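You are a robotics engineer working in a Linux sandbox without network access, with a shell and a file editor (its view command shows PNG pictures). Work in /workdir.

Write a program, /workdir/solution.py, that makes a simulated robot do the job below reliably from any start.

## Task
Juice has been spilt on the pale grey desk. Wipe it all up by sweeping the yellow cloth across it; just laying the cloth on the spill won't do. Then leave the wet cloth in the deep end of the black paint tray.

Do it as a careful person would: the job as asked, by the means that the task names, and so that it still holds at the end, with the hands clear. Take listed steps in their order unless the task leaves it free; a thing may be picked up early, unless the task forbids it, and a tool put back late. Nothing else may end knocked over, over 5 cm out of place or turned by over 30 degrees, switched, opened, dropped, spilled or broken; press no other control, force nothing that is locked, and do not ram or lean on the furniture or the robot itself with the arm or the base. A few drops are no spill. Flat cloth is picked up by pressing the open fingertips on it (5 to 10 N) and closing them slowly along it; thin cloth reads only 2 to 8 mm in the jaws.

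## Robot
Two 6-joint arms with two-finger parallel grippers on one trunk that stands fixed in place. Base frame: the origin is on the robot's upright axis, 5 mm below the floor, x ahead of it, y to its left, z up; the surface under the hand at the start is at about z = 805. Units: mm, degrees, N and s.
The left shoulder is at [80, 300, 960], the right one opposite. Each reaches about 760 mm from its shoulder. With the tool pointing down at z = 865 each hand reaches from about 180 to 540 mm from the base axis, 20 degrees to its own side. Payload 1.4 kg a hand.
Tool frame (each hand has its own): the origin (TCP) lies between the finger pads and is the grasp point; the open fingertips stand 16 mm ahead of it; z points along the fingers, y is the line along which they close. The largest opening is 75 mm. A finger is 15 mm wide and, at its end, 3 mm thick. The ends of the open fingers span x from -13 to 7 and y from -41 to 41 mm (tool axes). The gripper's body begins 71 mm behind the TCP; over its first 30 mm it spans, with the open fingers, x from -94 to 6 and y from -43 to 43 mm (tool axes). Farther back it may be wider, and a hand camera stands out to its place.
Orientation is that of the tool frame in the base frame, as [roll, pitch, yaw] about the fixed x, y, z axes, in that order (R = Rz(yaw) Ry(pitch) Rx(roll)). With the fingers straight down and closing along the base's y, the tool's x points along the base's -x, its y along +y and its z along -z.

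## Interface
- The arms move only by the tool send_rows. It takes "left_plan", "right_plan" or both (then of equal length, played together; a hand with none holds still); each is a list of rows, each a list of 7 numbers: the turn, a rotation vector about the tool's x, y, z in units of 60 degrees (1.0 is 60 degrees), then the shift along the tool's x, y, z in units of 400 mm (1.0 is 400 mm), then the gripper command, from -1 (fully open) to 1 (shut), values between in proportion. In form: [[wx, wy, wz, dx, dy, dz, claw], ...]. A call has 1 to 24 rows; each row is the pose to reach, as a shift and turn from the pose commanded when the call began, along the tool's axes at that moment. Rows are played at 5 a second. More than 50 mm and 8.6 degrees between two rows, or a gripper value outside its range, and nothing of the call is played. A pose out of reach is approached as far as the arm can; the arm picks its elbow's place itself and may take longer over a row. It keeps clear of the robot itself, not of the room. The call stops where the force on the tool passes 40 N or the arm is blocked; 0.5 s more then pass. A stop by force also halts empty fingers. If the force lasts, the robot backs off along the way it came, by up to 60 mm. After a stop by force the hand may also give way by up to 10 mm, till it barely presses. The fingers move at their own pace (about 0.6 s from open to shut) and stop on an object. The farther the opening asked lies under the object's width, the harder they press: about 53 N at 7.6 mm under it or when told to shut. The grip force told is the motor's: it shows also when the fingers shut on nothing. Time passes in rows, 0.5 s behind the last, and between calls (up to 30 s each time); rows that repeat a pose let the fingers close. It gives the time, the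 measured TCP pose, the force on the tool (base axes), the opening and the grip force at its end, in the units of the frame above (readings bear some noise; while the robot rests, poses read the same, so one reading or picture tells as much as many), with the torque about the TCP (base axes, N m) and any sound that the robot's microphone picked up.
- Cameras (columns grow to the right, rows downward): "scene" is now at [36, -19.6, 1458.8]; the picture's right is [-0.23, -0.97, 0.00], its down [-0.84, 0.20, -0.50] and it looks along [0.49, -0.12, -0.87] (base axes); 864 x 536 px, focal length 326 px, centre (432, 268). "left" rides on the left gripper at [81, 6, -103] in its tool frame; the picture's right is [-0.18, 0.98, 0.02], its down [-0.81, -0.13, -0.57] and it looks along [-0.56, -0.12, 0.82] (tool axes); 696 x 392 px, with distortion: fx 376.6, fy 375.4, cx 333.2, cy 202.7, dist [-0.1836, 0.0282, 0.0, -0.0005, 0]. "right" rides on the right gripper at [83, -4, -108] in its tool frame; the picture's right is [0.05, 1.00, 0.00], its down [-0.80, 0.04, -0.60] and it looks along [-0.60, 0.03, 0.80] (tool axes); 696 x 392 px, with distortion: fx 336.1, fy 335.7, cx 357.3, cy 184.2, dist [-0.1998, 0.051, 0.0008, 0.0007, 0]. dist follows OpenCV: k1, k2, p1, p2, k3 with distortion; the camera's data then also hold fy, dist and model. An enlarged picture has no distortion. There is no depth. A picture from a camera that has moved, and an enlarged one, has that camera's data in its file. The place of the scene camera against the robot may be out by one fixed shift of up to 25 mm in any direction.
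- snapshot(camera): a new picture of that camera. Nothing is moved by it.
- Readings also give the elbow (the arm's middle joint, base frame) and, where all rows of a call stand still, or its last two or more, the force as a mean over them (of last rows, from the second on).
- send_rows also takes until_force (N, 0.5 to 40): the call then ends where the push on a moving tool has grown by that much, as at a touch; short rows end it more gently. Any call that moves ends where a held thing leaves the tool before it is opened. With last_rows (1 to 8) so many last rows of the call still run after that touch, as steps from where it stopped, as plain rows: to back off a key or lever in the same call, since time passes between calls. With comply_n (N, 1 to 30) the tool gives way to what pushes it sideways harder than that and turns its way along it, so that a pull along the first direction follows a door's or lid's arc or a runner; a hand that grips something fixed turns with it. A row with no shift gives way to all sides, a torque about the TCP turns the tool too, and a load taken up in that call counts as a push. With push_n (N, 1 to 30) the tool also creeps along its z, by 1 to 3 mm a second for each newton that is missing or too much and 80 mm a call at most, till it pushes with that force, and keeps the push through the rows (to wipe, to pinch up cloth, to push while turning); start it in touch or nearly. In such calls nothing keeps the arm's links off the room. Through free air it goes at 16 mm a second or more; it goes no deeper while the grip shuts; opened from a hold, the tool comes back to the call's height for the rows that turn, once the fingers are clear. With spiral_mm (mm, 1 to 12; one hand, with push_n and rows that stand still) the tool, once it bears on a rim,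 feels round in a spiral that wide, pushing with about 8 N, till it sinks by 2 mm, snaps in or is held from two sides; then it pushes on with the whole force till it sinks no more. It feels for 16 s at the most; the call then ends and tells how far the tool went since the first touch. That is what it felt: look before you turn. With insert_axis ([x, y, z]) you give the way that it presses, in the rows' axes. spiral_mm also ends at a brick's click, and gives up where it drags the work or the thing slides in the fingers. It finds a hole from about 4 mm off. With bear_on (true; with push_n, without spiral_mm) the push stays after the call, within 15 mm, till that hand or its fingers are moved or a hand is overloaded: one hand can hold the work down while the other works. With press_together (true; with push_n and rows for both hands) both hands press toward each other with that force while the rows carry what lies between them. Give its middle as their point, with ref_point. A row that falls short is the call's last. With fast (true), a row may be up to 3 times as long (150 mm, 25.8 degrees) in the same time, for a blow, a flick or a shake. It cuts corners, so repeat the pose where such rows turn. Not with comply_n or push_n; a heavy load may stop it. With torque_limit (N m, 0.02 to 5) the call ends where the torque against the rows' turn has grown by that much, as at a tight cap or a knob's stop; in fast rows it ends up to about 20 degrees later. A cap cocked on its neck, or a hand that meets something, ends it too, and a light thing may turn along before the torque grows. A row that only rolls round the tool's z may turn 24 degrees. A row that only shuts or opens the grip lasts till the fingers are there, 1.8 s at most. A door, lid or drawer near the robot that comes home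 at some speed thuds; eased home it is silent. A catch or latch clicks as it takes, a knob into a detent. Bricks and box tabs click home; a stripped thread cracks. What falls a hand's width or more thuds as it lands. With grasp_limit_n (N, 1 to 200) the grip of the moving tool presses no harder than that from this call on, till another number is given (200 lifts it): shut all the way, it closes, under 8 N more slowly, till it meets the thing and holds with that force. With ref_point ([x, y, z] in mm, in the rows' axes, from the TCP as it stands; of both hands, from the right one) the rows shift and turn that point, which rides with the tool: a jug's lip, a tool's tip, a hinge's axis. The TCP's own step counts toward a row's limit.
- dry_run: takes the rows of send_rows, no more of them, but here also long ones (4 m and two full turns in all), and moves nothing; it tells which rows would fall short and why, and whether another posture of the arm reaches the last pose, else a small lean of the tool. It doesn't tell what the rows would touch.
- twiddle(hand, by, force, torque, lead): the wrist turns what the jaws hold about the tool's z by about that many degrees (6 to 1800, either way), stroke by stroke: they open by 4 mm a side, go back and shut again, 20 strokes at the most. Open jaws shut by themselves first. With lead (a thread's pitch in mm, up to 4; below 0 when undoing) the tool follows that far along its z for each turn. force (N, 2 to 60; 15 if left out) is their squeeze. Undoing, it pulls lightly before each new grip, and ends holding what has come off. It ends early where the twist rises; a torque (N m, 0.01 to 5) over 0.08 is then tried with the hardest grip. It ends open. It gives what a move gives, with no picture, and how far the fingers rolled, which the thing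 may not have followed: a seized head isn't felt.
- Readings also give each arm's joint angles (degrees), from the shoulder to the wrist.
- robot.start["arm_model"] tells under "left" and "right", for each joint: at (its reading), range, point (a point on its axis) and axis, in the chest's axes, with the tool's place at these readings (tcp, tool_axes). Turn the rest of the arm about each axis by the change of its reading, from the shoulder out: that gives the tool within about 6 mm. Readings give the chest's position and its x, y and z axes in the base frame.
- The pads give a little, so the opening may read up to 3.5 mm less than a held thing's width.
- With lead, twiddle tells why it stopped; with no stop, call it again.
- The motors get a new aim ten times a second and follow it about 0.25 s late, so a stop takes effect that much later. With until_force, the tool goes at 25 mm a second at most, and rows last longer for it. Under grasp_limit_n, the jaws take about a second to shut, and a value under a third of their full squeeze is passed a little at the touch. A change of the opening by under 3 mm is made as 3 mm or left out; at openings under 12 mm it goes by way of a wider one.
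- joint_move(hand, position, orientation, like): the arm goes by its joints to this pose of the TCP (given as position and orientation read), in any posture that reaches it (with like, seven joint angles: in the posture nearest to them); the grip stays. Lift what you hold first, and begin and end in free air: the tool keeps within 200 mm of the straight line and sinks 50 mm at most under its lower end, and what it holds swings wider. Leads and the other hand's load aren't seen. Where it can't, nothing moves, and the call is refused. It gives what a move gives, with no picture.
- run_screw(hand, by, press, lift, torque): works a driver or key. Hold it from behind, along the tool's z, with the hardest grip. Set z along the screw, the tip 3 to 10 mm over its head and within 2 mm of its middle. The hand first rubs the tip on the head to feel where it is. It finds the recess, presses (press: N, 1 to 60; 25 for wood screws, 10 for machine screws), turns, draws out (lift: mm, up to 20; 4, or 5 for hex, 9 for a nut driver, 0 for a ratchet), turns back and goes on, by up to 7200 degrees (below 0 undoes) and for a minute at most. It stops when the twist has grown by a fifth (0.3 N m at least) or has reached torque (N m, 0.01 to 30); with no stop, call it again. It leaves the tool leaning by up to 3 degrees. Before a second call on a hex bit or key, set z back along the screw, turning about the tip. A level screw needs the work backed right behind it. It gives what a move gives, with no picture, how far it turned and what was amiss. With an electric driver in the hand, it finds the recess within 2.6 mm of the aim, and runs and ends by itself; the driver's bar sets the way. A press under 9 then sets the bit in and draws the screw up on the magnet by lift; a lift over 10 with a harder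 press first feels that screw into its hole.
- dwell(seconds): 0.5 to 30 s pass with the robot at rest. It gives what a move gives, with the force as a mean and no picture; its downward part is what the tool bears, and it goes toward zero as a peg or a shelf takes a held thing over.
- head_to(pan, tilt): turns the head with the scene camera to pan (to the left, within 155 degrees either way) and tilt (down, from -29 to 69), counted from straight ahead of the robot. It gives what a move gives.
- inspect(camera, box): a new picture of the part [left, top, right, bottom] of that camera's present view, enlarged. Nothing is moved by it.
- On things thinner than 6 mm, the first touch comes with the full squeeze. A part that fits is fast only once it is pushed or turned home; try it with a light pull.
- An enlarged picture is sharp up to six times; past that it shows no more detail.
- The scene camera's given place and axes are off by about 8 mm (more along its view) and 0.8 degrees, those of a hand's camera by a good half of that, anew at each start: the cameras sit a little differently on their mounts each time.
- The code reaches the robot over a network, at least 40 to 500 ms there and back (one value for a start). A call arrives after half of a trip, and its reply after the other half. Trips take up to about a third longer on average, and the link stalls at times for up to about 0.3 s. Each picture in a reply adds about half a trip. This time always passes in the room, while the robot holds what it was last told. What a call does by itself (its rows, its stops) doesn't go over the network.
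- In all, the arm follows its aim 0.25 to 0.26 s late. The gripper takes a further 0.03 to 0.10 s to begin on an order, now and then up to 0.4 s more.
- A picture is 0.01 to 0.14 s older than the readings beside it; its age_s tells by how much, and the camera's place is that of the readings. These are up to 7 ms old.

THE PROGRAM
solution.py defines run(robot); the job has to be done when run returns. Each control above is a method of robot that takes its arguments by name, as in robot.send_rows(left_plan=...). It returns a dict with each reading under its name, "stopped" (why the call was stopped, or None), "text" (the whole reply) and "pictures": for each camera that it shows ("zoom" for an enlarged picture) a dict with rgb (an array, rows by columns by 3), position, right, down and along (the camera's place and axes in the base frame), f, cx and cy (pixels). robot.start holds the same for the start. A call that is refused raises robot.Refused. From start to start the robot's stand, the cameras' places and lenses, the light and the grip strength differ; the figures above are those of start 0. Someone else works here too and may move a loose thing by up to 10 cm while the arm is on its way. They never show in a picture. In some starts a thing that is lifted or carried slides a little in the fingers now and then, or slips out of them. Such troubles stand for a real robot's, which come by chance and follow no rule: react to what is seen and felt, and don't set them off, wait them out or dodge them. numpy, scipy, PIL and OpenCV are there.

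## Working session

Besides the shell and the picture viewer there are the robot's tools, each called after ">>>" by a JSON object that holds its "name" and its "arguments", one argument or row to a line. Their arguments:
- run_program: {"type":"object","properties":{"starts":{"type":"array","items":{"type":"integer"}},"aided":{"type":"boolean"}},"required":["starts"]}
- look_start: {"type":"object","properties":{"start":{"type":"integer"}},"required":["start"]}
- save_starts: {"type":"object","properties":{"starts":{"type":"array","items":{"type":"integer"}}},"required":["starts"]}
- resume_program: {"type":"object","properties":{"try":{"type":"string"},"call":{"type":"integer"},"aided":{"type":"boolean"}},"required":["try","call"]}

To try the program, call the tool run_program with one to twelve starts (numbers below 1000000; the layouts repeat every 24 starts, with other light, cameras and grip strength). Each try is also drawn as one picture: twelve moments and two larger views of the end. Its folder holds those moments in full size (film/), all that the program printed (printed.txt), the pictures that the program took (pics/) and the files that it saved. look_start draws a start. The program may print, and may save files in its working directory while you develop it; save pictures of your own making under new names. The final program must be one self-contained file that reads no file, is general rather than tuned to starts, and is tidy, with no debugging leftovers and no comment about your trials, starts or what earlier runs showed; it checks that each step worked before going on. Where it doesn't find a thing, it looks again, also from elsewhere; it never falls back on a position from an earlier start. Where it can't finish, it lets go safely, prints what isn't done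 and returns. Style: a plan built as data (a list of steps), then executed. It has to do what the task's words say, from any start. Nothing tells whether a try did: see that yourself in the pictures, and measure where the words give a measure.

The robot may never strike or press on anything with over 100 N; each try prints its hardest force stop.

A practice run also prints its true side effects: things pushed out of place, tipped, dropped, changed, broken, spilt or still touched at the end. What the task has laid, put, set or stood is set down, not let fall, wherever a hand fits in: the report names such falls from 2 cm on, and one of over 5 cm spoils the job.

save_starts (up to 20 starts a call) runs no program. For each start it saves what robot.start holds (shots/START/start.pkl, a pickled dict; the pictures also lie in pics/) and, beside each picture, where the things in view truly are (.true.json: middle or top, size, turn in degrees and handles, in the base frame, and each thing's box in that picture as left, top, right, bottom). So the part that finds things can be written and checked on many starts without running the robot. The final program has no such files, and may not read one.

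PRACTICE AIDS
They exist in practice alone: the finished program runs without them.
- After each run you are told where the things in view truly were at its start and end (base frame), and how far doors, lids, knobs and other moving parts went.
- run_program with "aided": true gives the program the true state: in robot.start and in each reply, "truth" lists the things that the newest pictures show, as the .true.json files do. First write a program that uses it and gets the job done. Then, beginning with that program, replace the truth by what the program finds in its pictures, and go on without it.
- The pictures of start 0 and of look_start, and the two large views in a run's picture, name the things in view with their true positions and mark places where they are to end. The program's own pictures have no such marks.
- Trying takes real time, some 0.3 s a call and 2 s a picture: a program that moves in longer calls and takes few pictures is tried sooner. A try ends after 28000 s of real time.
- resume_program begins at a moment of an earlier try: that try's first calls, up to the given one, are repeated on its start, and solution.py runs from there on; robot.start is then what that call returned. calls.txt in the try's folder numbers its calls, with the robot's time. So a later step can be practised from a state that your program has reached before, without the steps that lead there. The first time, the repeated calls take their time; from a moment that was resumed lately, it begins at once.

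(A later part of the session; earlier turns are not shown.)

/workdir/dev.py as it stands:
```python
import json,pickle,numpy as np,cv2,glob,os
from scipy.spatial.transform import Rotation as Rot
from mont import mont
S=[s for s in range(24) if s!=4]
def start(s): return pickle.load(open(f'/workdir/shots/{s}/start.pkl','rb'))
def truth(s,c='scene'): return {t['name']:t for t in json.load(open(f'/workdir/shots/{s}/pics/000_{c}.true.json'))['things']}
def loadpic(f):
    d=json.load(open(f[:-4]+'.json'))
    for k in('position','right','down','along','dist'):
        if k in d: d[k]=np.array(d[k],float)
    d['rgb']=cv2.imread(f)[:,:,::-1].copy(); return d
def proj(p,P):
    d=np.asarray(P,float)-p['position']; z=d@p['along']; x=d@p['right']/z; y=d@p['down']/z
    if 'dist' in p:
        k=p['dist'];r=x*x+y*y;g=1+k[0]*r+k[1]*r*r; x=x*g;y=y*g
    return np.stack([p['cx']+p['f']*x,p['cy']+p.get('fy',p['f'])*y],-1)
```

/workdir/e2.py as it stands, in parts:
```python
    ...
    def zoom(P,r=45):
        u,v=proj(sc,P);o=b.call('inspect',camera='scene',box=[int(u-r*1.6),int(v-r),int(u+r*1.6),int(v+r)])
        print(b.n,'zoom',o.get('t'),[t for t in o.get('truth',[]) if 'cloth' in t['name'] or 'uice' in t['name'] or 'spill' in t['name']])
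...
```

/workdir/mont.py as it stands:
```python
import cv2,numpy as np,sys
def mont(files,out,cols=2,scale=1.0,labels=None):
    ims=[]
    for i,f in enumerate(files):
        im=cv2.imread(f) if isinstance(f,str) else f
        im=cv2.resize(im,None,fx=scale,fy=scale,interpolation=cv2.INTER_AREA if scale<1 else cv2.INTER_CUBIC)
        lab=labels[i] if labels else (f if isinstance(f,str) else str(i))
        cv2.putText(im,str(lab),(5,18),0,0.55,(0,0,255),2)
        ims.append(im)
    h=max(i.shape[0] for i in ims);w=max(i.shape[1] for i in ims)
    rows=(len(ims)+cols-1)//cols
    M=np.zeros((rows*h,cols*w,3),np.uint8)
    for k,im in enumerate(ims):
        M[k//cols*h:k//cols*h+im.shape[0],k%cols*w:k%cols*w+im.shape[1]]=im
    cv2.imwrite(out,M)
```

```bash
cd /workdir; head -40 runs/004_start0/printed.txt | cut -c1-200 | grep -v -E '^(right_|chest|head)'; python3 -c "
from dev import *
F=sorted(glob.glob('runs/004_start0/pics/*zoom.png'))[-7:]
F=[F[i] for i in (0,1,2,4,5,6)]
mont(F,'view/a.png',2,0.85,[os.path.basename(f) for f in F])"
```

```text
2 off t 43.8 p [410.6, 294.0, 929.3] o [179.9, 15.3, 173.6] F [7.7, -0.2, 1.5] w 15.2 51.8 stop None [] 25.9
t: 43.8
left_position: [410.6, 294.0, 929.3]
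left_orientation: [179.9, 15.3, 173.6]
left_force: [7.7, -0.2, 1.5]
left_torque: [0.01, 0.0, -0.44]
left_width: 15.2
left_grip_force: 51.8
left_joint angles: [1.0, 13.5, 0.0, 100.4, 50.9, 88.7, -5.2]
left_elbow: [141.0, 299.2, 1217.0]
left joints allow a turn about the tool's z of: [120.0, -120.0]
3 zoom None [{'name': 'yellow cleaning cloth', 'centre': [405.0, 293.0, 907.0], 'corners': [[318.0, 298.0, 877.0], [484.0, 283.0, 902.0], [484.0, 283.0, 902.0], [321.0, 326.0, 842.0]], 'top_z': 957.0,
5 zoom None [{'name': 'yellow cleaning cloth', 'centre': [405.0, 293.0, 907.0], 'corners': [[318.0, 298.0, 877.0], [484.0, 283.0, 902.0], [484.0, 283.0, 902.0], [321.0, 326.0, 842.0]], 'top_z': 957.0,
6 down t 55.3 p [483.4, 207.0, 843.0] o [-179.9, 18.6, 163.2] F [1.9, 0.3, 2.6] w 15.2 51.8 stop None [] 22.8
7 press t 56.8 p [486.8, 206.6, 834.1] o [-179.9, 18.6, 163.2] F [-3.1, 0.1, 3.0] w 15.2 52.0 stop None [] 15.5
8 wipe t 61.3 p [548.4, 160.0, 824.9] o [-177.7, 24.6, 162.2] F [4.4, -5.9, 5.3] w 15.2 51.5 stop None [] 44.8
9 off t 63.4 p [393.3, 303.0, 923.1] o [177.2, 9.3, 174.9] F [6.4, -2.1, -0.9] w 15.2 51.0 stop None [] 19.3
10 zoom None [{'name': 'yellow cleaning cloth', 'centre': [386.0, 302.0, 901.0], 'corners': [[297.0, 301.0, 864.0], [466.0, 297.0, 890.0], [466.0, 297.0, 890.0], [300.0, 323.0, 837.0]], 'top_z': 947.0
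11 down t 65.2 p [397.7, 293.2, 847.0] o [177.3, 9.7, 174.6] F [-1.3, 0.3, 2.3] w 15.2 51.4 stop None [] 11.9
12 open t 66.5 p [397.3, 294.4, 845.1] o [176.4, 9.6, 176.2] F [-1.5, -0.2, 1.0] w 74.8 0.0 stop None [] 6.5
13 up t 68.2 p [378.7, 290.9, 941.8] o [176.4, 8.4, 176.6] F [-0.6, 0.2, -2.9] w 74.8 0.1 stop None [] 6.5
14 zoom None [{'name': 'yellow cleaning cloth', 'centre': [381.0, 281.0, 822.0], 'corners': [[289.0, 285.0, 819.0], [443.0, 244.0, 828.0], [463.0, 301.0, 837.0], [291.0, 340.0, 820.0]], 'top_z': 861.0
22.62627863883972
16 zoom None [{'name': 'yellow cleaning cloth', 'centre': [381.0, 281.0, 822.0], 'corners': [[289.0, 285.0, 819.0], [443.0, 244.0, 828.0], [463.0, 301.0, 837.0], [291.0, 340.0, 820.0]], 'top_z': 861.0
21.955684423446655
18 zoom None [{'name': 'yellow cleaning cloth', 'centre': [381.0, 281.0, 822.0], 'corners': [[289.0, 285.0, 819.0], [443.0, 244.0, 828.0], [463.0, 301.0, 837.0], [291.0, 340.0, 820.0]], 'top_z': 861.0
21.991811513900757
20 zoom None [{'name': 'yellow cleaning cloth', 'centre': [381.0, 281.0, 822.0], 'corners': [[289.0, 285.0, 819.0], [443.0, 244.0, 828.0], [463.0, 301.0, 837.0], [291.0, 340.0, 820.0]], 'top_z': 861.0
```

View /workdir/view/a.png

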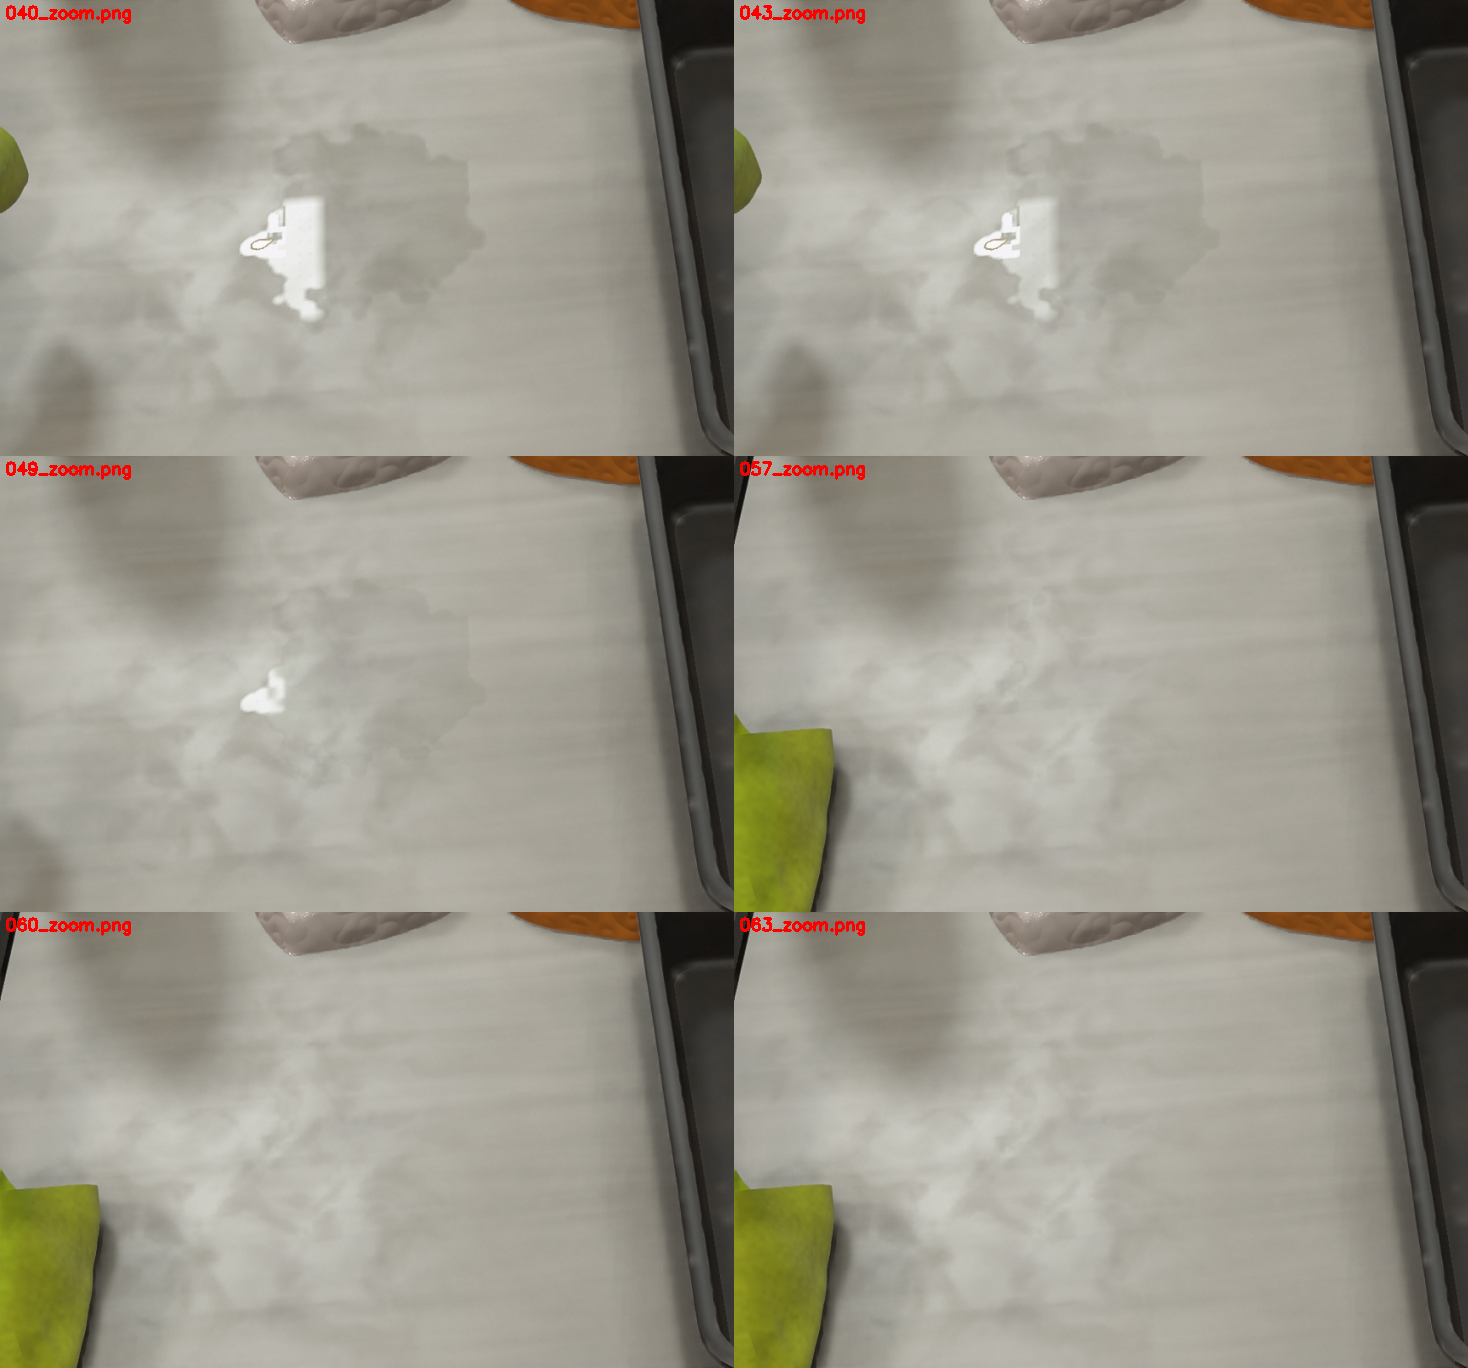

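```bash
cd /workdir; mkdir -p src; cat > src/p0.py <<'E'
import cv2
import numpy as np
from scipy import ndimage
from scipy.spatial.transform import Rotation


def project(picture, points):
    rays = np.asarray(points, float) - picture["position"]
    depth = rays @ picture["along"]
    ahead = np.maximum(depth, 1.0)
    x, y = rays @ picture["right"] / ahead, rays @ picture["down"] / ahead
    r2 = x * x + y * y
    k1, k2 = picture.get("dist", (0.0, 0.0))[:2]
    bend = 1 + k1 * r2 + k2 * r2 * r2
    pixels = np.stack([picture["cx"] + picture["f"] * x * bend,
                       picture["cy"] + picture.get("fy", picture["f"]) * y * bend], -1)
    return np.where(((depth > 1.0) & (r2 < 3.0))[..., None], pixels, -1e4)


class TopView:
    def __init__(self, picture, centre, half, z, cell=2.0):
        self.cell = cell
        self.corner = np.asarray(centre[:2], float) + half
        shape = np.round(2 * np.broadcast_to(half, 2) / cell).astype(int)
        self.xy = self.corner - cell * np.moveaxis(np.indices(shape), 0, -1)
        pixels = project(picture, np.dstack([self.xy, np.full(shape, z)])).astype(np.float32)
        rows, columns = picture["rgb"].shape[:2]
        self.seen = np.all((pixels >= 0) & (pixels <= (columns - 1, rows - 1)), -1)
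        smooth = cv2.GaussianBlur(np.asarray(picture["rgb"], np.float32), (0, 0), 0.8)
        rgb = cv2.remap(smooth, pixels, None, cv2.INTER_LINEAR, borderMode=cv2.BORDER_REPLICATE) + 2
        shown = rgb[self.seen]
        low, high = np.percentile(shown[:, 2], (70, 92))
        rgb /= np.median(shown[(shown[:, 2] >= low) & (shown[:, 2] <= high)], axis=0)
        self.rgb = rgb
        self.light = rgb.max(-1)
        self.red, self.blue = rgb[..., 0] / rgb[..., 1], rgb[..., 2] / rgb[..., 1]
E
python3 - <<'E'
from dev import *
exec(open('src/p0.py').read())
ims=[]
for s in S:
    d=start(s)
    out=[]
    for c in('scene','left'):
        v=TopView(d['pictures'][c],(470,170),(180,250),803)
        m=(v.red-v.blue>0.2)&(v.red>1.03)&(v.red<1.5)&(v.blue>0.4)&(v.light>0.55)&v.seen
        m=ndimage.binary_opening(m,iterations=2);L,n=ndimage.label(m)
        if n:
            k=L==np.argmax(np.bincount(L.ravel())[1:])+1
            out+=['spill',v.xy[k].mean(0).round(),k.sum()*4,np.round([np.median(a[k]) for a in(v.red,v.blue,v.light)],2)]
        m=(v.blue<0.5)&(v.red>0.75)&(v.red<1.15)&(v.light>0.3)&v.seen
        L,n=ndimage.label(m);k=L==np.argmax(np.bincount(L.ravel())[1:])+1
        out+=['cloth',k.sum()*4,np.round([np.median(a[k]) for a in(v.red,v.blue,v.light)],2)]
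        if c=='scene':ims.append(np.clip(v.rgb[...,::-1]*190,0,255).astype(np.uint8))
    print(s,*out)
E
```

```text
0 spill [517. 122.] 4628 [1.17 0.74 1.  ] cloth 15212 [0.9  0.27 0.86] spill [482. 135.] 4456 [1.21 0.74 1.01] cloth 11532 [0.92 0.29 0.97]
1 spill [558.  80.] 2344 [1.16 0.89 1.01] cloth 8288 [0.96 0.38 0.94] spill [546.  95.] 3288 [1.19 0.88 1.02] cloth 13916 [0.95 0.38 1.03]
2 spill [432.  19.] 4872 [1.23 0.73 0.81] cloth 16856 [0.98 0.25 0.93] spill [447.  22.] 3216 [1.21 0.72 0.83] cloth 12164 [0.94 0.26 1.11]
3 spill [476. 121.] 4396 [1.13 0.71 0.92] cloth 17092 [0.98 0.21 0.87] spill [454. 143.] 3880 [1.13 0.65 0.97] cloth 14820 [0.94 0.2  1.05]
5 spill [472. 103.] 4692 [1.17 0.69 0.91] cloth 23684 [0.96 0.25 1.  ] spill [452. 114.] 4420 [1.18 0.68 0.94] cloth 19460 [0.95 0.29 1.13]
6 spill [428. -44.] 4384 [1.12 0.74 0.79] cloth 14456 [0.94 0.33 0.9 ] spill [417. -16.] 4180 [1.15 0.7  0.79] cloth 13344 [0.93 0.23 1.01]
7 spill [545.  83.] 3804 [1.12 0.74 0.9 ] cloth 13692 [0.93 0.21 0.93] spill [557.  63.] 5928 [1.14 0.71 0.89] cloth 10708 [0.93 0.3  0.89]
8 spill [510. 116.] 4364 [1.18 0.77 0.95] cloth 10236 [0.95 0.32 0.81] spill [508. 110.] 4172 [1.2  0.74 0.97] cloth 12228 [0.93 0.33 0.96]
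9 spill [525.  34.] 4812 [1.13 0.65 1.06] cloth 13592 [0.91 0.27 0.99] spill [496.  69.] 4720 [1.15 0.61 1.05] cloth 11068 [0.89 0.3  1.04]
10 spill [549.  75.] 3232 [1.15 0.85 0.89] cloth 14772 [0.95 0.23 0.84] spill [544.  51.] 5312 [1.16 0.86 0.9 ] cloth 17456 [0.95 0.32 0.95]
11 spill [487. 141.] 2652 [1.13 0.81 0.95] cloth 7692 [0.95 0.31 0.73] spill [482. 110.] 6652 [1.19 0.71 0.98] cloth 16048 [0.91 0.22 0.99]
12 spill [542. 105.] 4364 [1.14 0.83 1.04] cloth 14540 [0.92 0.31 1.03] spill [504.  98.] 4788 [1.18 0.79 1.06] cloth 10200 [0.91 0.27 1.05]
13 spill [496.   8.] 5236 [1.2  0.76 0.89] cloth 16536 [0.94 0.31 0.94] spill [456.  38.] 4948 [1.26 0.72 0.92] cloth 15616 [0.91 0.2  1.06]
14 spill [504. 108.] 3476 [1.15 0.79 0.96] cloth 14680 [0.96 0.28 0.84] spill [513.  89.] 6100 [1.22 0.68 0.97] cloth 18008 [0.93 0.28 1.02]
15 spill [492.  25.] 4160 [1.11 0.72 0.86] cloth 16088 [0.93 0.24 0.94] spill [472.  58.] 3980 [1.14 0.73 0.86] cloth 13304 [0.97 0.26 0.97]
16 spill [507.  59.] 3536 [1.13 0.81 0.93] cloth 10456 [0.98 0.32 0.76] spill [528.  72.] 5460 [1.15 0.76 0.93] cloth 10448 [0.95 0.34 0.83]
17 spill [461. 137.] 2836 [1.16 0.87 0.97] cloth 7864 [0.94 0.28 0.81] spill [479. 152.] 3588 [1.19 0.83 0.97] cloth 11236 [0.9  0.24 1.06]
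18 spill [522. 133.] 4212 [1.17 0.79 0.87] cloth 10960 [0.99 0.24 0.96] spill [518. 121.] 4668 [1.19 0.77 0.86] cloth 11748 [0.97 0.25 1.1 ]
19 spill [511.  44.] 3148 [1.09 0.8  0.82] cloth 14652 [0.92 0.19 0.9 ] spill [493.  44.] 6092 [1.11 0.76 0.8 ] cloth 14552 [0.9  0.27 1.01]
20 spill [512. 111.] 3584 [1.15 0.8  0.95] cloth 15960 [0.94 0.24 0.93] spill [478. 109.] 4192 [1.19 0.75 0.97] cloth 14728 [0.91 0.28 1.07]
21 spill [480.  21.] 2288 [1.12 0.83 0.87] cloth 15316 [0.95 0.34 0.94] spill [474.  24.] 5380 [1.19 0.73 0.87] cloth 14940 [0.93 0.21 1.02]
22 spill [497.  98.] 3696 [1.14 0.77 0.95] cloth 13156 [0.92 0.28 0.84] spill [495. 113.] 5052 [1.19 0.69 0.92] cloth 12892 [0.91 0.28 0.82]
23 spill [493.  53.] 3736 [1.13 0.8  0.95] cloth 16580 [0.95 0.25 0.95] spill [489.  39.] 6896 [1.15 0.73 0.94] cloth 18976 [0.91 0.22 1.02]
```

```bash
cd /workdir; cat > src/m0.py <<'E'

PIVOT = {"left": np.array([60.0, 300.0]), "right": np.array([60.0, -300.0])}
SHOULDER = np.array([20.0, 960.0])
UPPER_ARM, FOREARM, WRIST_LINK = 264.0, 252.0, 74.0
WRIST_IN_TOOL = np.array([-44.0, 0.0, -166.0])
LONGEST_SPAN, SHARPEST_WRIST = 490.0, 96.0
FINGERS_DOWN = np.diag([-1.0, 1.0, -1.0])
OPEN, SHUT = -1.0, 1.0


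def unit(vectors):
    return vectors / np.linalg.norm(vectors, axis=-1, keepdims=True)


def direction(heading):
    return np.array([np.cos(np.radians(heading)), np.sin(np.radians(heading))])


def heading_of(vector):
    return float(np.degrees(np.arctan2(vector[1], vector[0])))


def attitude(side, pose):
    position, heading, pitch = pose[:3], pose[3], pose[4]
    upright = Rotation.from_euler("ZY", [heading, -pitch], degrees=True).as_matrix() @ FINGERS_DOWN
    outward = unit(position[:2] - PIVOT[side])
    leans = np.arange(0.0, 60.0, 0.5)
    axes = Rotation.from_rotvec(np.outer(leans, [outward[1], -outward[0], 0]), degrees=True).as_matrix() @ upright
    wrist = position + axes @ WRIST_IN_TOOL
    out = wrist[:, :2] - PIVOT[side]
    link = unit(np.stack([np.sum(axes[:, :2, 2] * unit(out), -1), axes[:, 2, 2]], -1))
    joint = np.stack([np.linalg.norm(out, axis=-1), wrist[:, 2]], -1) - WRIST_LINK * link - SHOULDER
    span = np.linalg.norm(joint, axis=-1)
    at_wrist = np.arccos(np.clip((span ** 2 + FOREARM ** 2 - UPPER_ARM ** 2) / (2 * span * FOREARM), -1, 1))
    bend = np.pi - np.arctan2(link[:, 0], -link[:, 1]) - np.arctan2(joint[:, 0], joint[:, 1]) - at_wrist
    fits = (span <= LONGEST_SPAN) & (np.degrees(bend) <= SHARPEST_WRIST)
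    first = np.argmax(fits) if fits.any() else -1
    return axes[first], leans[first]


class Arm:
    def __init__(self, robot, side):
        self.robot, self.side, self.reading = robot, side, robot.start
        self.axes = Rotation.from_euler("xyz", self.read("orientation"), degrees=True).as_matrix()
        self.aim = np.array([*self.read("position"), heading_of(-self.axes[:, 0]), 0.0])
        self.claw = OPEN

    def read(self, name):
        return np.array(self.reading[f"{self.side}_{name}"], float)

    def play(self, poses, claws=None, **options):
        claws = [self.claw] * len(poses) if claws is None else claws
        rows = []
        for pose, claw in zip(poses, claws):
            axes = attitude(self.side, pose)[0]
            turn = Rotation.from_matrix(self.axes.T @ axes).as_rotvec(degrees=True)
            rows.append([*(turn / 60).tolist(), *(self.axes.T @ (pose - self.aim)[:3] / 400).tolist(), float(claw)])
        self.reading = self.robot.send_rows(**{f"{self.side}_plan": rows}, **options)
        self.aim, self.axes, self.claw = poses[-1].copy(), axes, claws[-1]
        o=self.reading
        print(self.side,len(rows),'t',o['t'],'aim',self.aim.round(),'err',(self.read('position')-self.aim[:3]).round(1),'rot',Rotation.from_matrix(self.axes.T@Rotation.from_euler("xyz", self.read("orientation"), degrees=True).as_matrix()).as_rotvec(degrees=True).round(1),'F',self.read('force'),'w',self.read('width'),o['stopped'],options,[l for l in o['text'].split('\n') if not l.startswith(('left','right','chest','head','t:'))])

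    def move(self, *goals, step=40.0, rest=0, **options):
        poses, here = [], self.aim
        for goal in np.array(goals, float):
            count = max(1, int(np.ceil(np.linalg.norm((goal - here)[:3]) / step)))
            while True:
                leg = np.linspace(here, goal, count + 1)
                turns = Rotation.from_matrix([attitude(self.side, pose)[0] for pose in leg])
                sharpest = np.degrees((turns[:-1].inv() * turns[1:]).magnitude().max())
                if sharpest <= 7.0:
                    break
                count = int(np.ceil(count * sharpest / 7.0))
            poses += list(leg[1:])
            here = goal
        poses += [here] * rest
        for first in range(0, len(poses), 24):
            self.play(poses[first:first + 24], **options)
E
cat > e3.py <<'E'

def run(robot):
    L,R=Arm(robot,'left'),Arm(robot,'right')
    T={t['name']:t for t in robot.start['truth']};print('true desk',T['paint tray']['foot_top_z'][0])
    R.move(R.aim+[0,0,90,0,0],[330,-480,1030,-33,10],step=48)
    L.move(L.aim+[0,0,90,0,0],[300,470,1030,35,10],step=48)
    robot.head_to(pan=0,tilt=58)
    sc=robot.snapshot(camera='scene')['pictures']['scene']
    def zoom(c,h,sc=sc):
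        P=np.array([[c[0]+i*h[0],c[1]+j*h[1],z] for i in(-1,1) for j in (-1,1) for z in (805,850)]);uv=project(sc,P)
        box=np.clip(np.r_[uv.min(0),uv.max(0)],0,[864,536,864,536]).round().astype(int).tolist()
        o=robot.inspect(camera='scene',box=box);print('zoom',box,o['pictures']['zoom']['rgb'].shape,o['pictures']['zoom']['f']);return o['pictures']['zoom']
    z=zoom((460,150),(230,330))
    zoom((450,-270),(240,300))
    def spill(v):
        m=(v.red-v.blue>0.2)&(v.red>1.03)&(v.red<1.5)&(v.blue>0.4)&(v.light>0.55)&v.seen
        m=ndimage.binary_opening(m,iterations=2);Lb,n=ndimage.label(m)
        k=Lb==np.argmax(np.bincount(Lb.ravel())[1:])+1
        h=cv2.convexHull(v.xy[k].astype(np.float32));M=cv2.moments(h);print('spill',M['m10']/M['m00'],M['m01']/M['m00'],M['m00'])
        return np.array([M['m10'],M['m01']])/M['m00']
    s=spill(TopView(z,(460,150),(230,330),805))
    zoom(s,(90,120))
    robot.head_to(pan=-55,tilt=58);zoom(s,(90,120),robot.snapshot(camera='scene')['pictures']['scene']);robot.head_to(pan=0,tilt=58)
    h=heading_of(s-PIVOT['left']);q=s-25*direction(h)
    L.move([*(q-40*direction(h)),950,h,5],[*q,875,h,5],step=48,rest=1)
    s2=spill(TopView(robot.snapshot(camera='left')['pictures']['left'],s,100,805))
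    q=s2+[-80,-30]
    L.claw=SHUT
    L.move([*q,875,h,14],[*q,845,h,14],step=20)
    try:
        L.move(L.aim,rest=9,push_n=5,insert_axis=(L.axes.T@[0,0,-1.]).tolist())
    except robot.Refused as e:
        print('refused',e);L.move(L.aim,rest=9,push_n=5)
    print('touch',L.read('position'),L.read('orientation'))
    zoom(s,(130,130));robot.snapshot(camera='left')
    L.move(L.aim+[0,0,50,0,0],step=20)
E
cat src/p0.py src/m0.py e3.py > solution.py
```

```text
(no output)
```

>>> {"name": "run_program", "arguments": {
  "starts": [1,21],
  "aided": true
}}

```text
start 1: the program ran to its end; ended at 28 s after 18 calls; force stops 0; side effects: none; picture: runs/005_start1/film.png
truly, at the start (base frame, mm): yellow cleaning cloth middle [514.0, 284.0, 808.0], its own corners [[530.0, 321.0, 797.0], [559.0, 380.0, 800.0], [408.0, 306.0, 803.0], [536.0, 318.0, 827.0]], 42% lying open; paint tray middle [498.0, -215.0, 826.0], turned -92.0 degrees; drinking glass middle [632.0, 306.0, 840.0], turned 103.0 degrees; filler jar middle [701.0, 514.0, 889.0], turned 118.0 degrees; crumpled sandwich wrapper middle [692.0, 90.0, 817.0]; filler jar lid middle [701.0, 514.0, 972.0], turned 118.0 degrees; crumpled snack packet middle [673.0, -38.0, 823.0]; green lunch bag middle [775.0, -198.0, 886.0]; lime middle [781.0, 361.0, 815.0], turned 91.0 degrees; green flask middle [807.0, 190.0, 908.0], turned 144.0 degrees; flask stopper middle [807.0, 190.0, 1026.0], turned 144.0 degrees
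truly, at the end (base frame, mm): yellow cleaning cloth middle [514.0, 284.0, 808.0], its own corners [[530.0, 321.0, 797.0], [559.0, 380.0, 800.0], [408.0, 306.0, 803.0], [536.0, 318.0, 827.0]], 42% lying open; paint tray middle [498.0, -215.0, 826.0], turned -92.0 degrees; crumpled sandwich wrapper middle [692.0, 90.0, 817.0]; crumpled snack packet middle [673.0, -38.0, 823.0]; drinking glass middle [632.0, 306.0, 840.0], turned 103.0 degrees; black tool pouch middle [53.0, -504.0, 809.0]; green flask middle [807.0, 190.0, 908.0], turned 144.0 degrees; plastic cup middle [841.0, 76.0, 841.0], turned 140.0 degrees; flask stopper middle [807.0, 190.0, 1026.0], turned 144.0 degrees; green lunch bag middle [775.0, -198.0, 886.0]; glove box middle [173.0, -786.0, 750.0], turned 87.0 degrees; lime middle [781.0, 361.0, 815.0], turned 91.0 degrees
true desk 795.0
right 7 t 2.2 aim [ 330. -480. 1030.  -33.   10.] err [ 2. -2. -6.] rot [ 0.2  1.  -0. ] F [-2.9  2.3 -4.8] w 75.0 None {} []
left 8 t 4.8 aim [ 300.  470. 1030.   35.   10.] err [ 1.8  1.3 -4.5] rot [-0.3  0.7 -0.1] F [3.6 1.7 1.3] w 75.0 None {} []
zoom [109, 158, 553, 387] (536, 864, 3) 810.1
zoom [411, 158, 822, 400] (536, 864, 3) 875.1
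spill 545.3285396336242 83.89556582776922 3894.0
zoom [317, 178, 452, 266] (536, 864, 3) 2535.5
zoom [0, 293, 193, 500] (536, 864, 3) 1077.9
left 16 t 19.1 aim [522.  94. 875. -24.   5.] err [-0.5  1.6  4. ] rot [-0.3 -0.1 -0.2] F [-4.1  1.4  0.1] w 75.0 None {} []
spill 537.1441552951845 91.03092246949367 4418.000202178955
left 6 t 22.1 aim [457.  61. 845. -24.  14.] err [ 0.8 -0.9  1.9] rot [ 0.4 -0.3  0.1] F [ 2.7 -1.3  2.2] w 0.0 None {} []
left 10 t 25.0 aim [457.  61. 845. -24.  14.] err [  1.8  -1.1 -25.4] rot [ 0.5 -0.7  0. ] F [ 0.2 -0.3  3.4] w 0.0 None {'push_n': 5, 'insert_axis': [0.24192189559966767, 0.0, 0.9702957262759964]} []
touch [458.9  59.9 819.6] [-179.5   14.7  156. ]
zoom [308, 164, 459, 285] (536, 864, 3) 1844.0
left 3 t 28.1 aim [457.  61. 895. -24.  14.] err [ -2.6   1.6 -40.9] rot [0.3 1.1 0.1] F [-3.   1.9 -1.9] w 0.0 None {} []

start 21: the program ran to its end; ended at 22 s after 18 calls; force stops 0; side effects: none; picture: runs/005_start21/film.png
truly, at the start (base frame, mm): yellow cleaning cloth middle [449.0, 228.0, 819.0], its own corners [[493.0, 164.0, 803.0], [441.0, 229.0, 802.0], [348.0, 297.0, 811.0], [490.0, 276.0, 821.0]], 39% lying open; paint tray middle [447.0, -381.0, 832.0], turned -129.0 degrees; drinking glass middle [577.0, 189.0, 845.0], turned 120.0 degrees; crumpled snack packet middle [587.0, -118.0, 828.0]; filler jar middle [666.0, 429.0, 894.0], turned 113.0 degrees; filler jar lid middle [666.0, 429.0, 977.0], turned 113.0 degrees; green lunch bag middle [728.0, -334.0, 891.0]; lime middle [731.0, 269.0, 820.0], turned 85.0 degrees; crumpled sandwich wrapper middle [618.0, 7.0, 822.0]; masking tape roll middle [732.0, 539.0, 823.0], turned 83.0 degrees; tape measure middle [819.0, 239.0, 841.0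], turned 142.0 degrees; green flask middle [794.0, 125.0, 913.0], turned 55.0 degrees; crumpled tissue middle [823.0, -222.0, 816.0]; plastic cup middle [729.0, 11.0, 846.0], turned 136.0 degrees
truly, at the end (base frame, mm): yellow cleaning cloth middle [449.0, 228.0, 819.0], its own corners [[493.0, 164.0, 803.0], [441.0, 229.0, 802.0], [348.0, 297.0, 811.0], [490.0, 276.0, 821.0]], 39% lying open; paint tray middle [447.0, -381.0, 832.0], turned -129.0 degrees; crumpled sandwich wrapper middle [618.0, 7.0, 822.0]; crumpled snack packet middle [587.0, -118.0, 828.0]; drinking glass middle [577.0, 189.0, 845.0], turned 120.0 degrees; plastic cup middle [729.0, 11.0, 846.0], turned 136.0 degrees; bottle cap middle [507.0, -869.0, 1053.0], turned 168.0 degrees; green flask middle [794.0, 125.0, 913.0], turned 55.0 degrees; lime middle [731.0, 269.0, 820.0], turned 85.0 degrees; green lunch bag middle [728.0, -334.0, 891.0]
true desk 800.0
right 7 t 2.1 aim [ 330. -480. 1030.  -33.   10.] err [-1.9  0.6 -5.6] rot [ 0.3  0.6 -0.1] F [ 0.8  0.3 -2.3] w 75.1 None {} []
left 8 t 4.4 aim [ 300.  470. 1030.   35.   10.] err [ 1.6 -0.6 -3. ] rot [-0.3  0.6 -0.1] F [ 2.1 -0.2 -1.3] w 75.1 None {} []
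zoom [131, 167, 545, 380] (536, 864, 3) 811.5
zoom [413, 167, 797, 392] (536, 864, 3) 874.9
spill 485.8132112128781 29.257563141826253 4804.0
zoom [350, 206, 482, 293] (536, 864, 3) 2395.5
zoom [44, 287, 256, 477] (536, 864, 3) 1096.9
left 14 t 15.1 aim [465.  43. 875. -32.   5.] err [-1.   1.8  6.6] rot [ 0.  -0.5 -0.5] F [-2.4  0.4  0.6] w 75.1 None {} []
spill 464.10674770122864 38.104095060436485 5277.999901294708
left 7 t 17.6 aim [384.   8. 845. -32.  14.] err [ 2.2 -1.4  7.9] rot [ 0.3 -0.7 -0.1] F [ 2.9 -2.4  0.5] w 0.0 None {} []
left 10 t 20.3 aim [384.   8. 845. -32.  14.] err [  1.8  -2.1 -23.1] rot [ 0.3 -0.7 -0.1] F [0.7 0.3 0.5] w 0.0 None {'push_n': 5, 'insert_axis': [0.2419218955996677, 0.0, 0.9702957262759964]} []
touch [385.9   6.  821.9] [-179.7   14.7  147.7]
zoom [342, 192, 489, 312] (536, 864, 3) 1736.8
left 3 t 22.3 aim [384.   8. 895. -32.  14.] err [ -0.8   1.2 -36.2] rot [ 0.1  0.8 -0. ] F [-0.3  0.1 -2.1] w 0.0 None {} []
```

```bash
cd /workdir; python3 -c "
from dev import *
import re
ims=[];lab=[]
for r in ('005_start1','005_start21'):
    F=sorted(glob.glob(f'runs/{r}/pics/*.png'))[4:]
    l=[x for x in open(f'runs/{r}/printed.txt') if x.startswith('touch')][0]
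    v=[float(x) for x in re.findall(r'-?\d+\.?\d*',l)];R=Rot.from_euler('xyz',v[3:],degrees=True).as_matrix();tip=v[:3]+R@[0,0,16]
    for i,f in enumerate(F):
        p=loadpic(f);im=cv2.imread(f)
        if i>=5: cv2.circle(im,tuple(proj(p,tip).round().astype(int).tolist()),4,(0,0,255),-1)
        ims.append(im);lab.append(os.path.basename(f))
    ims.append(cv2.imread(sorted(glob.glob(f'runs/{r}/pics/*.png'))[3]));lab.append('scene')
mont(ims,'view/a.png',4,0.5,lab)"
```

```text
(no output)
```

View /workdir/view/a.png

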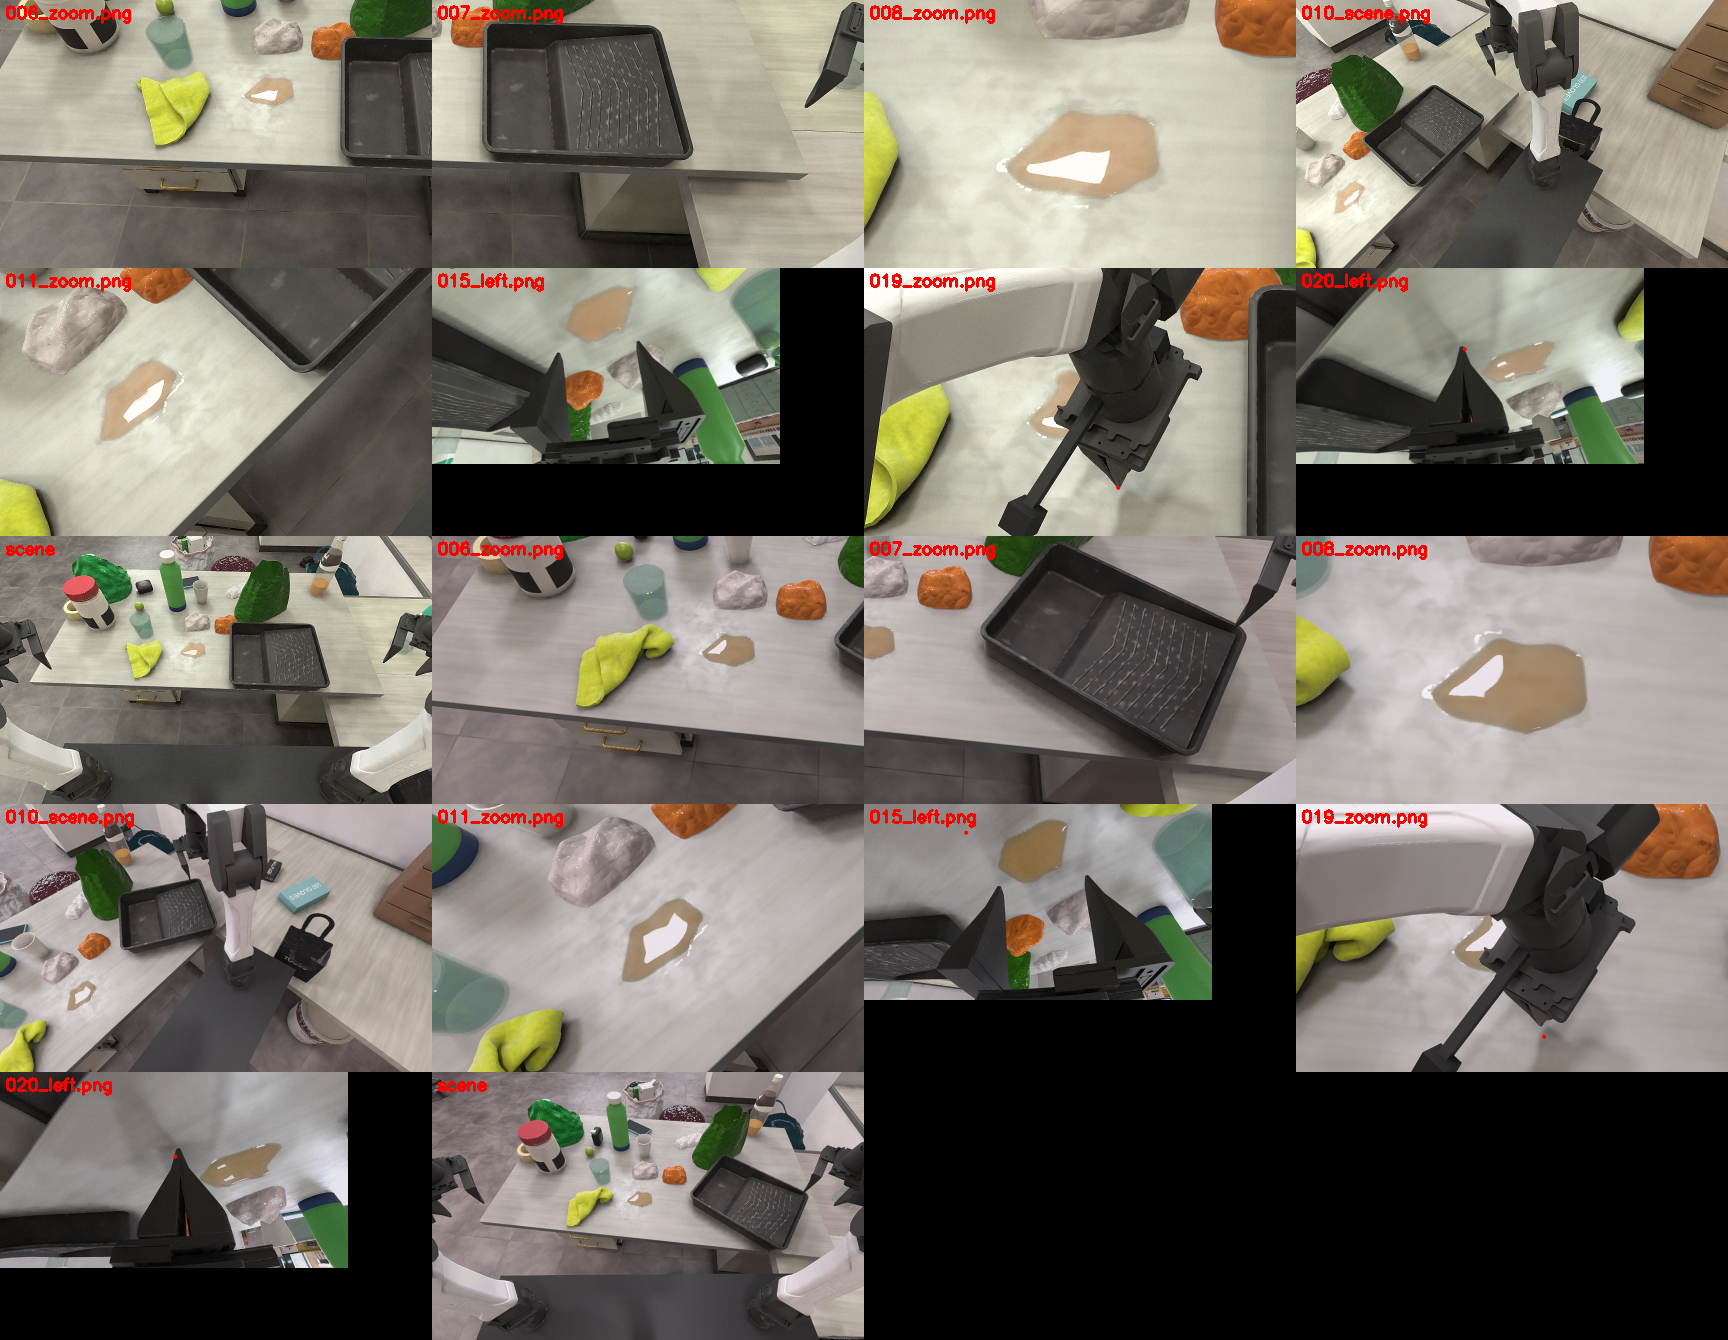

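```bash
cd /workdir; python3 - <<'E'
s=open('e3.py').read()
s=s.replace("[330,-480,1030,-33,10]","[280,-530,1040,-46,10]")
i=s.index("    zoom(s,(90,120))")
s=s[:i]+'''    q=s+[-85,-20];h=heading_of(q-PIVOT['left'])
    L.move([*q,960,h,5],[*q,850,h,5],step=48,rest=1)
    print('hover',L.read('position'),L.read('orientation'))
    zoom(q,(80,80))
    L.play([L.aim],[SHUT])
    print('shut',L.read('position'),L.read('orientation'))
    zoom(q,(80,80))
    L.move(L.aim,rest=10,push_n=5,insert_axis=(L.axes.T@[0,0,-1.]).tolist())
    print('touch',L.read('position'),L.read('orientation'))
    L.move(L.aim+[0,0,50,0,0],step=20)
'''
open('e3.py','w').write(s)
E
cat src/p0.py src/m0.py e3.py > solution.py
```

```text
(no output)
```

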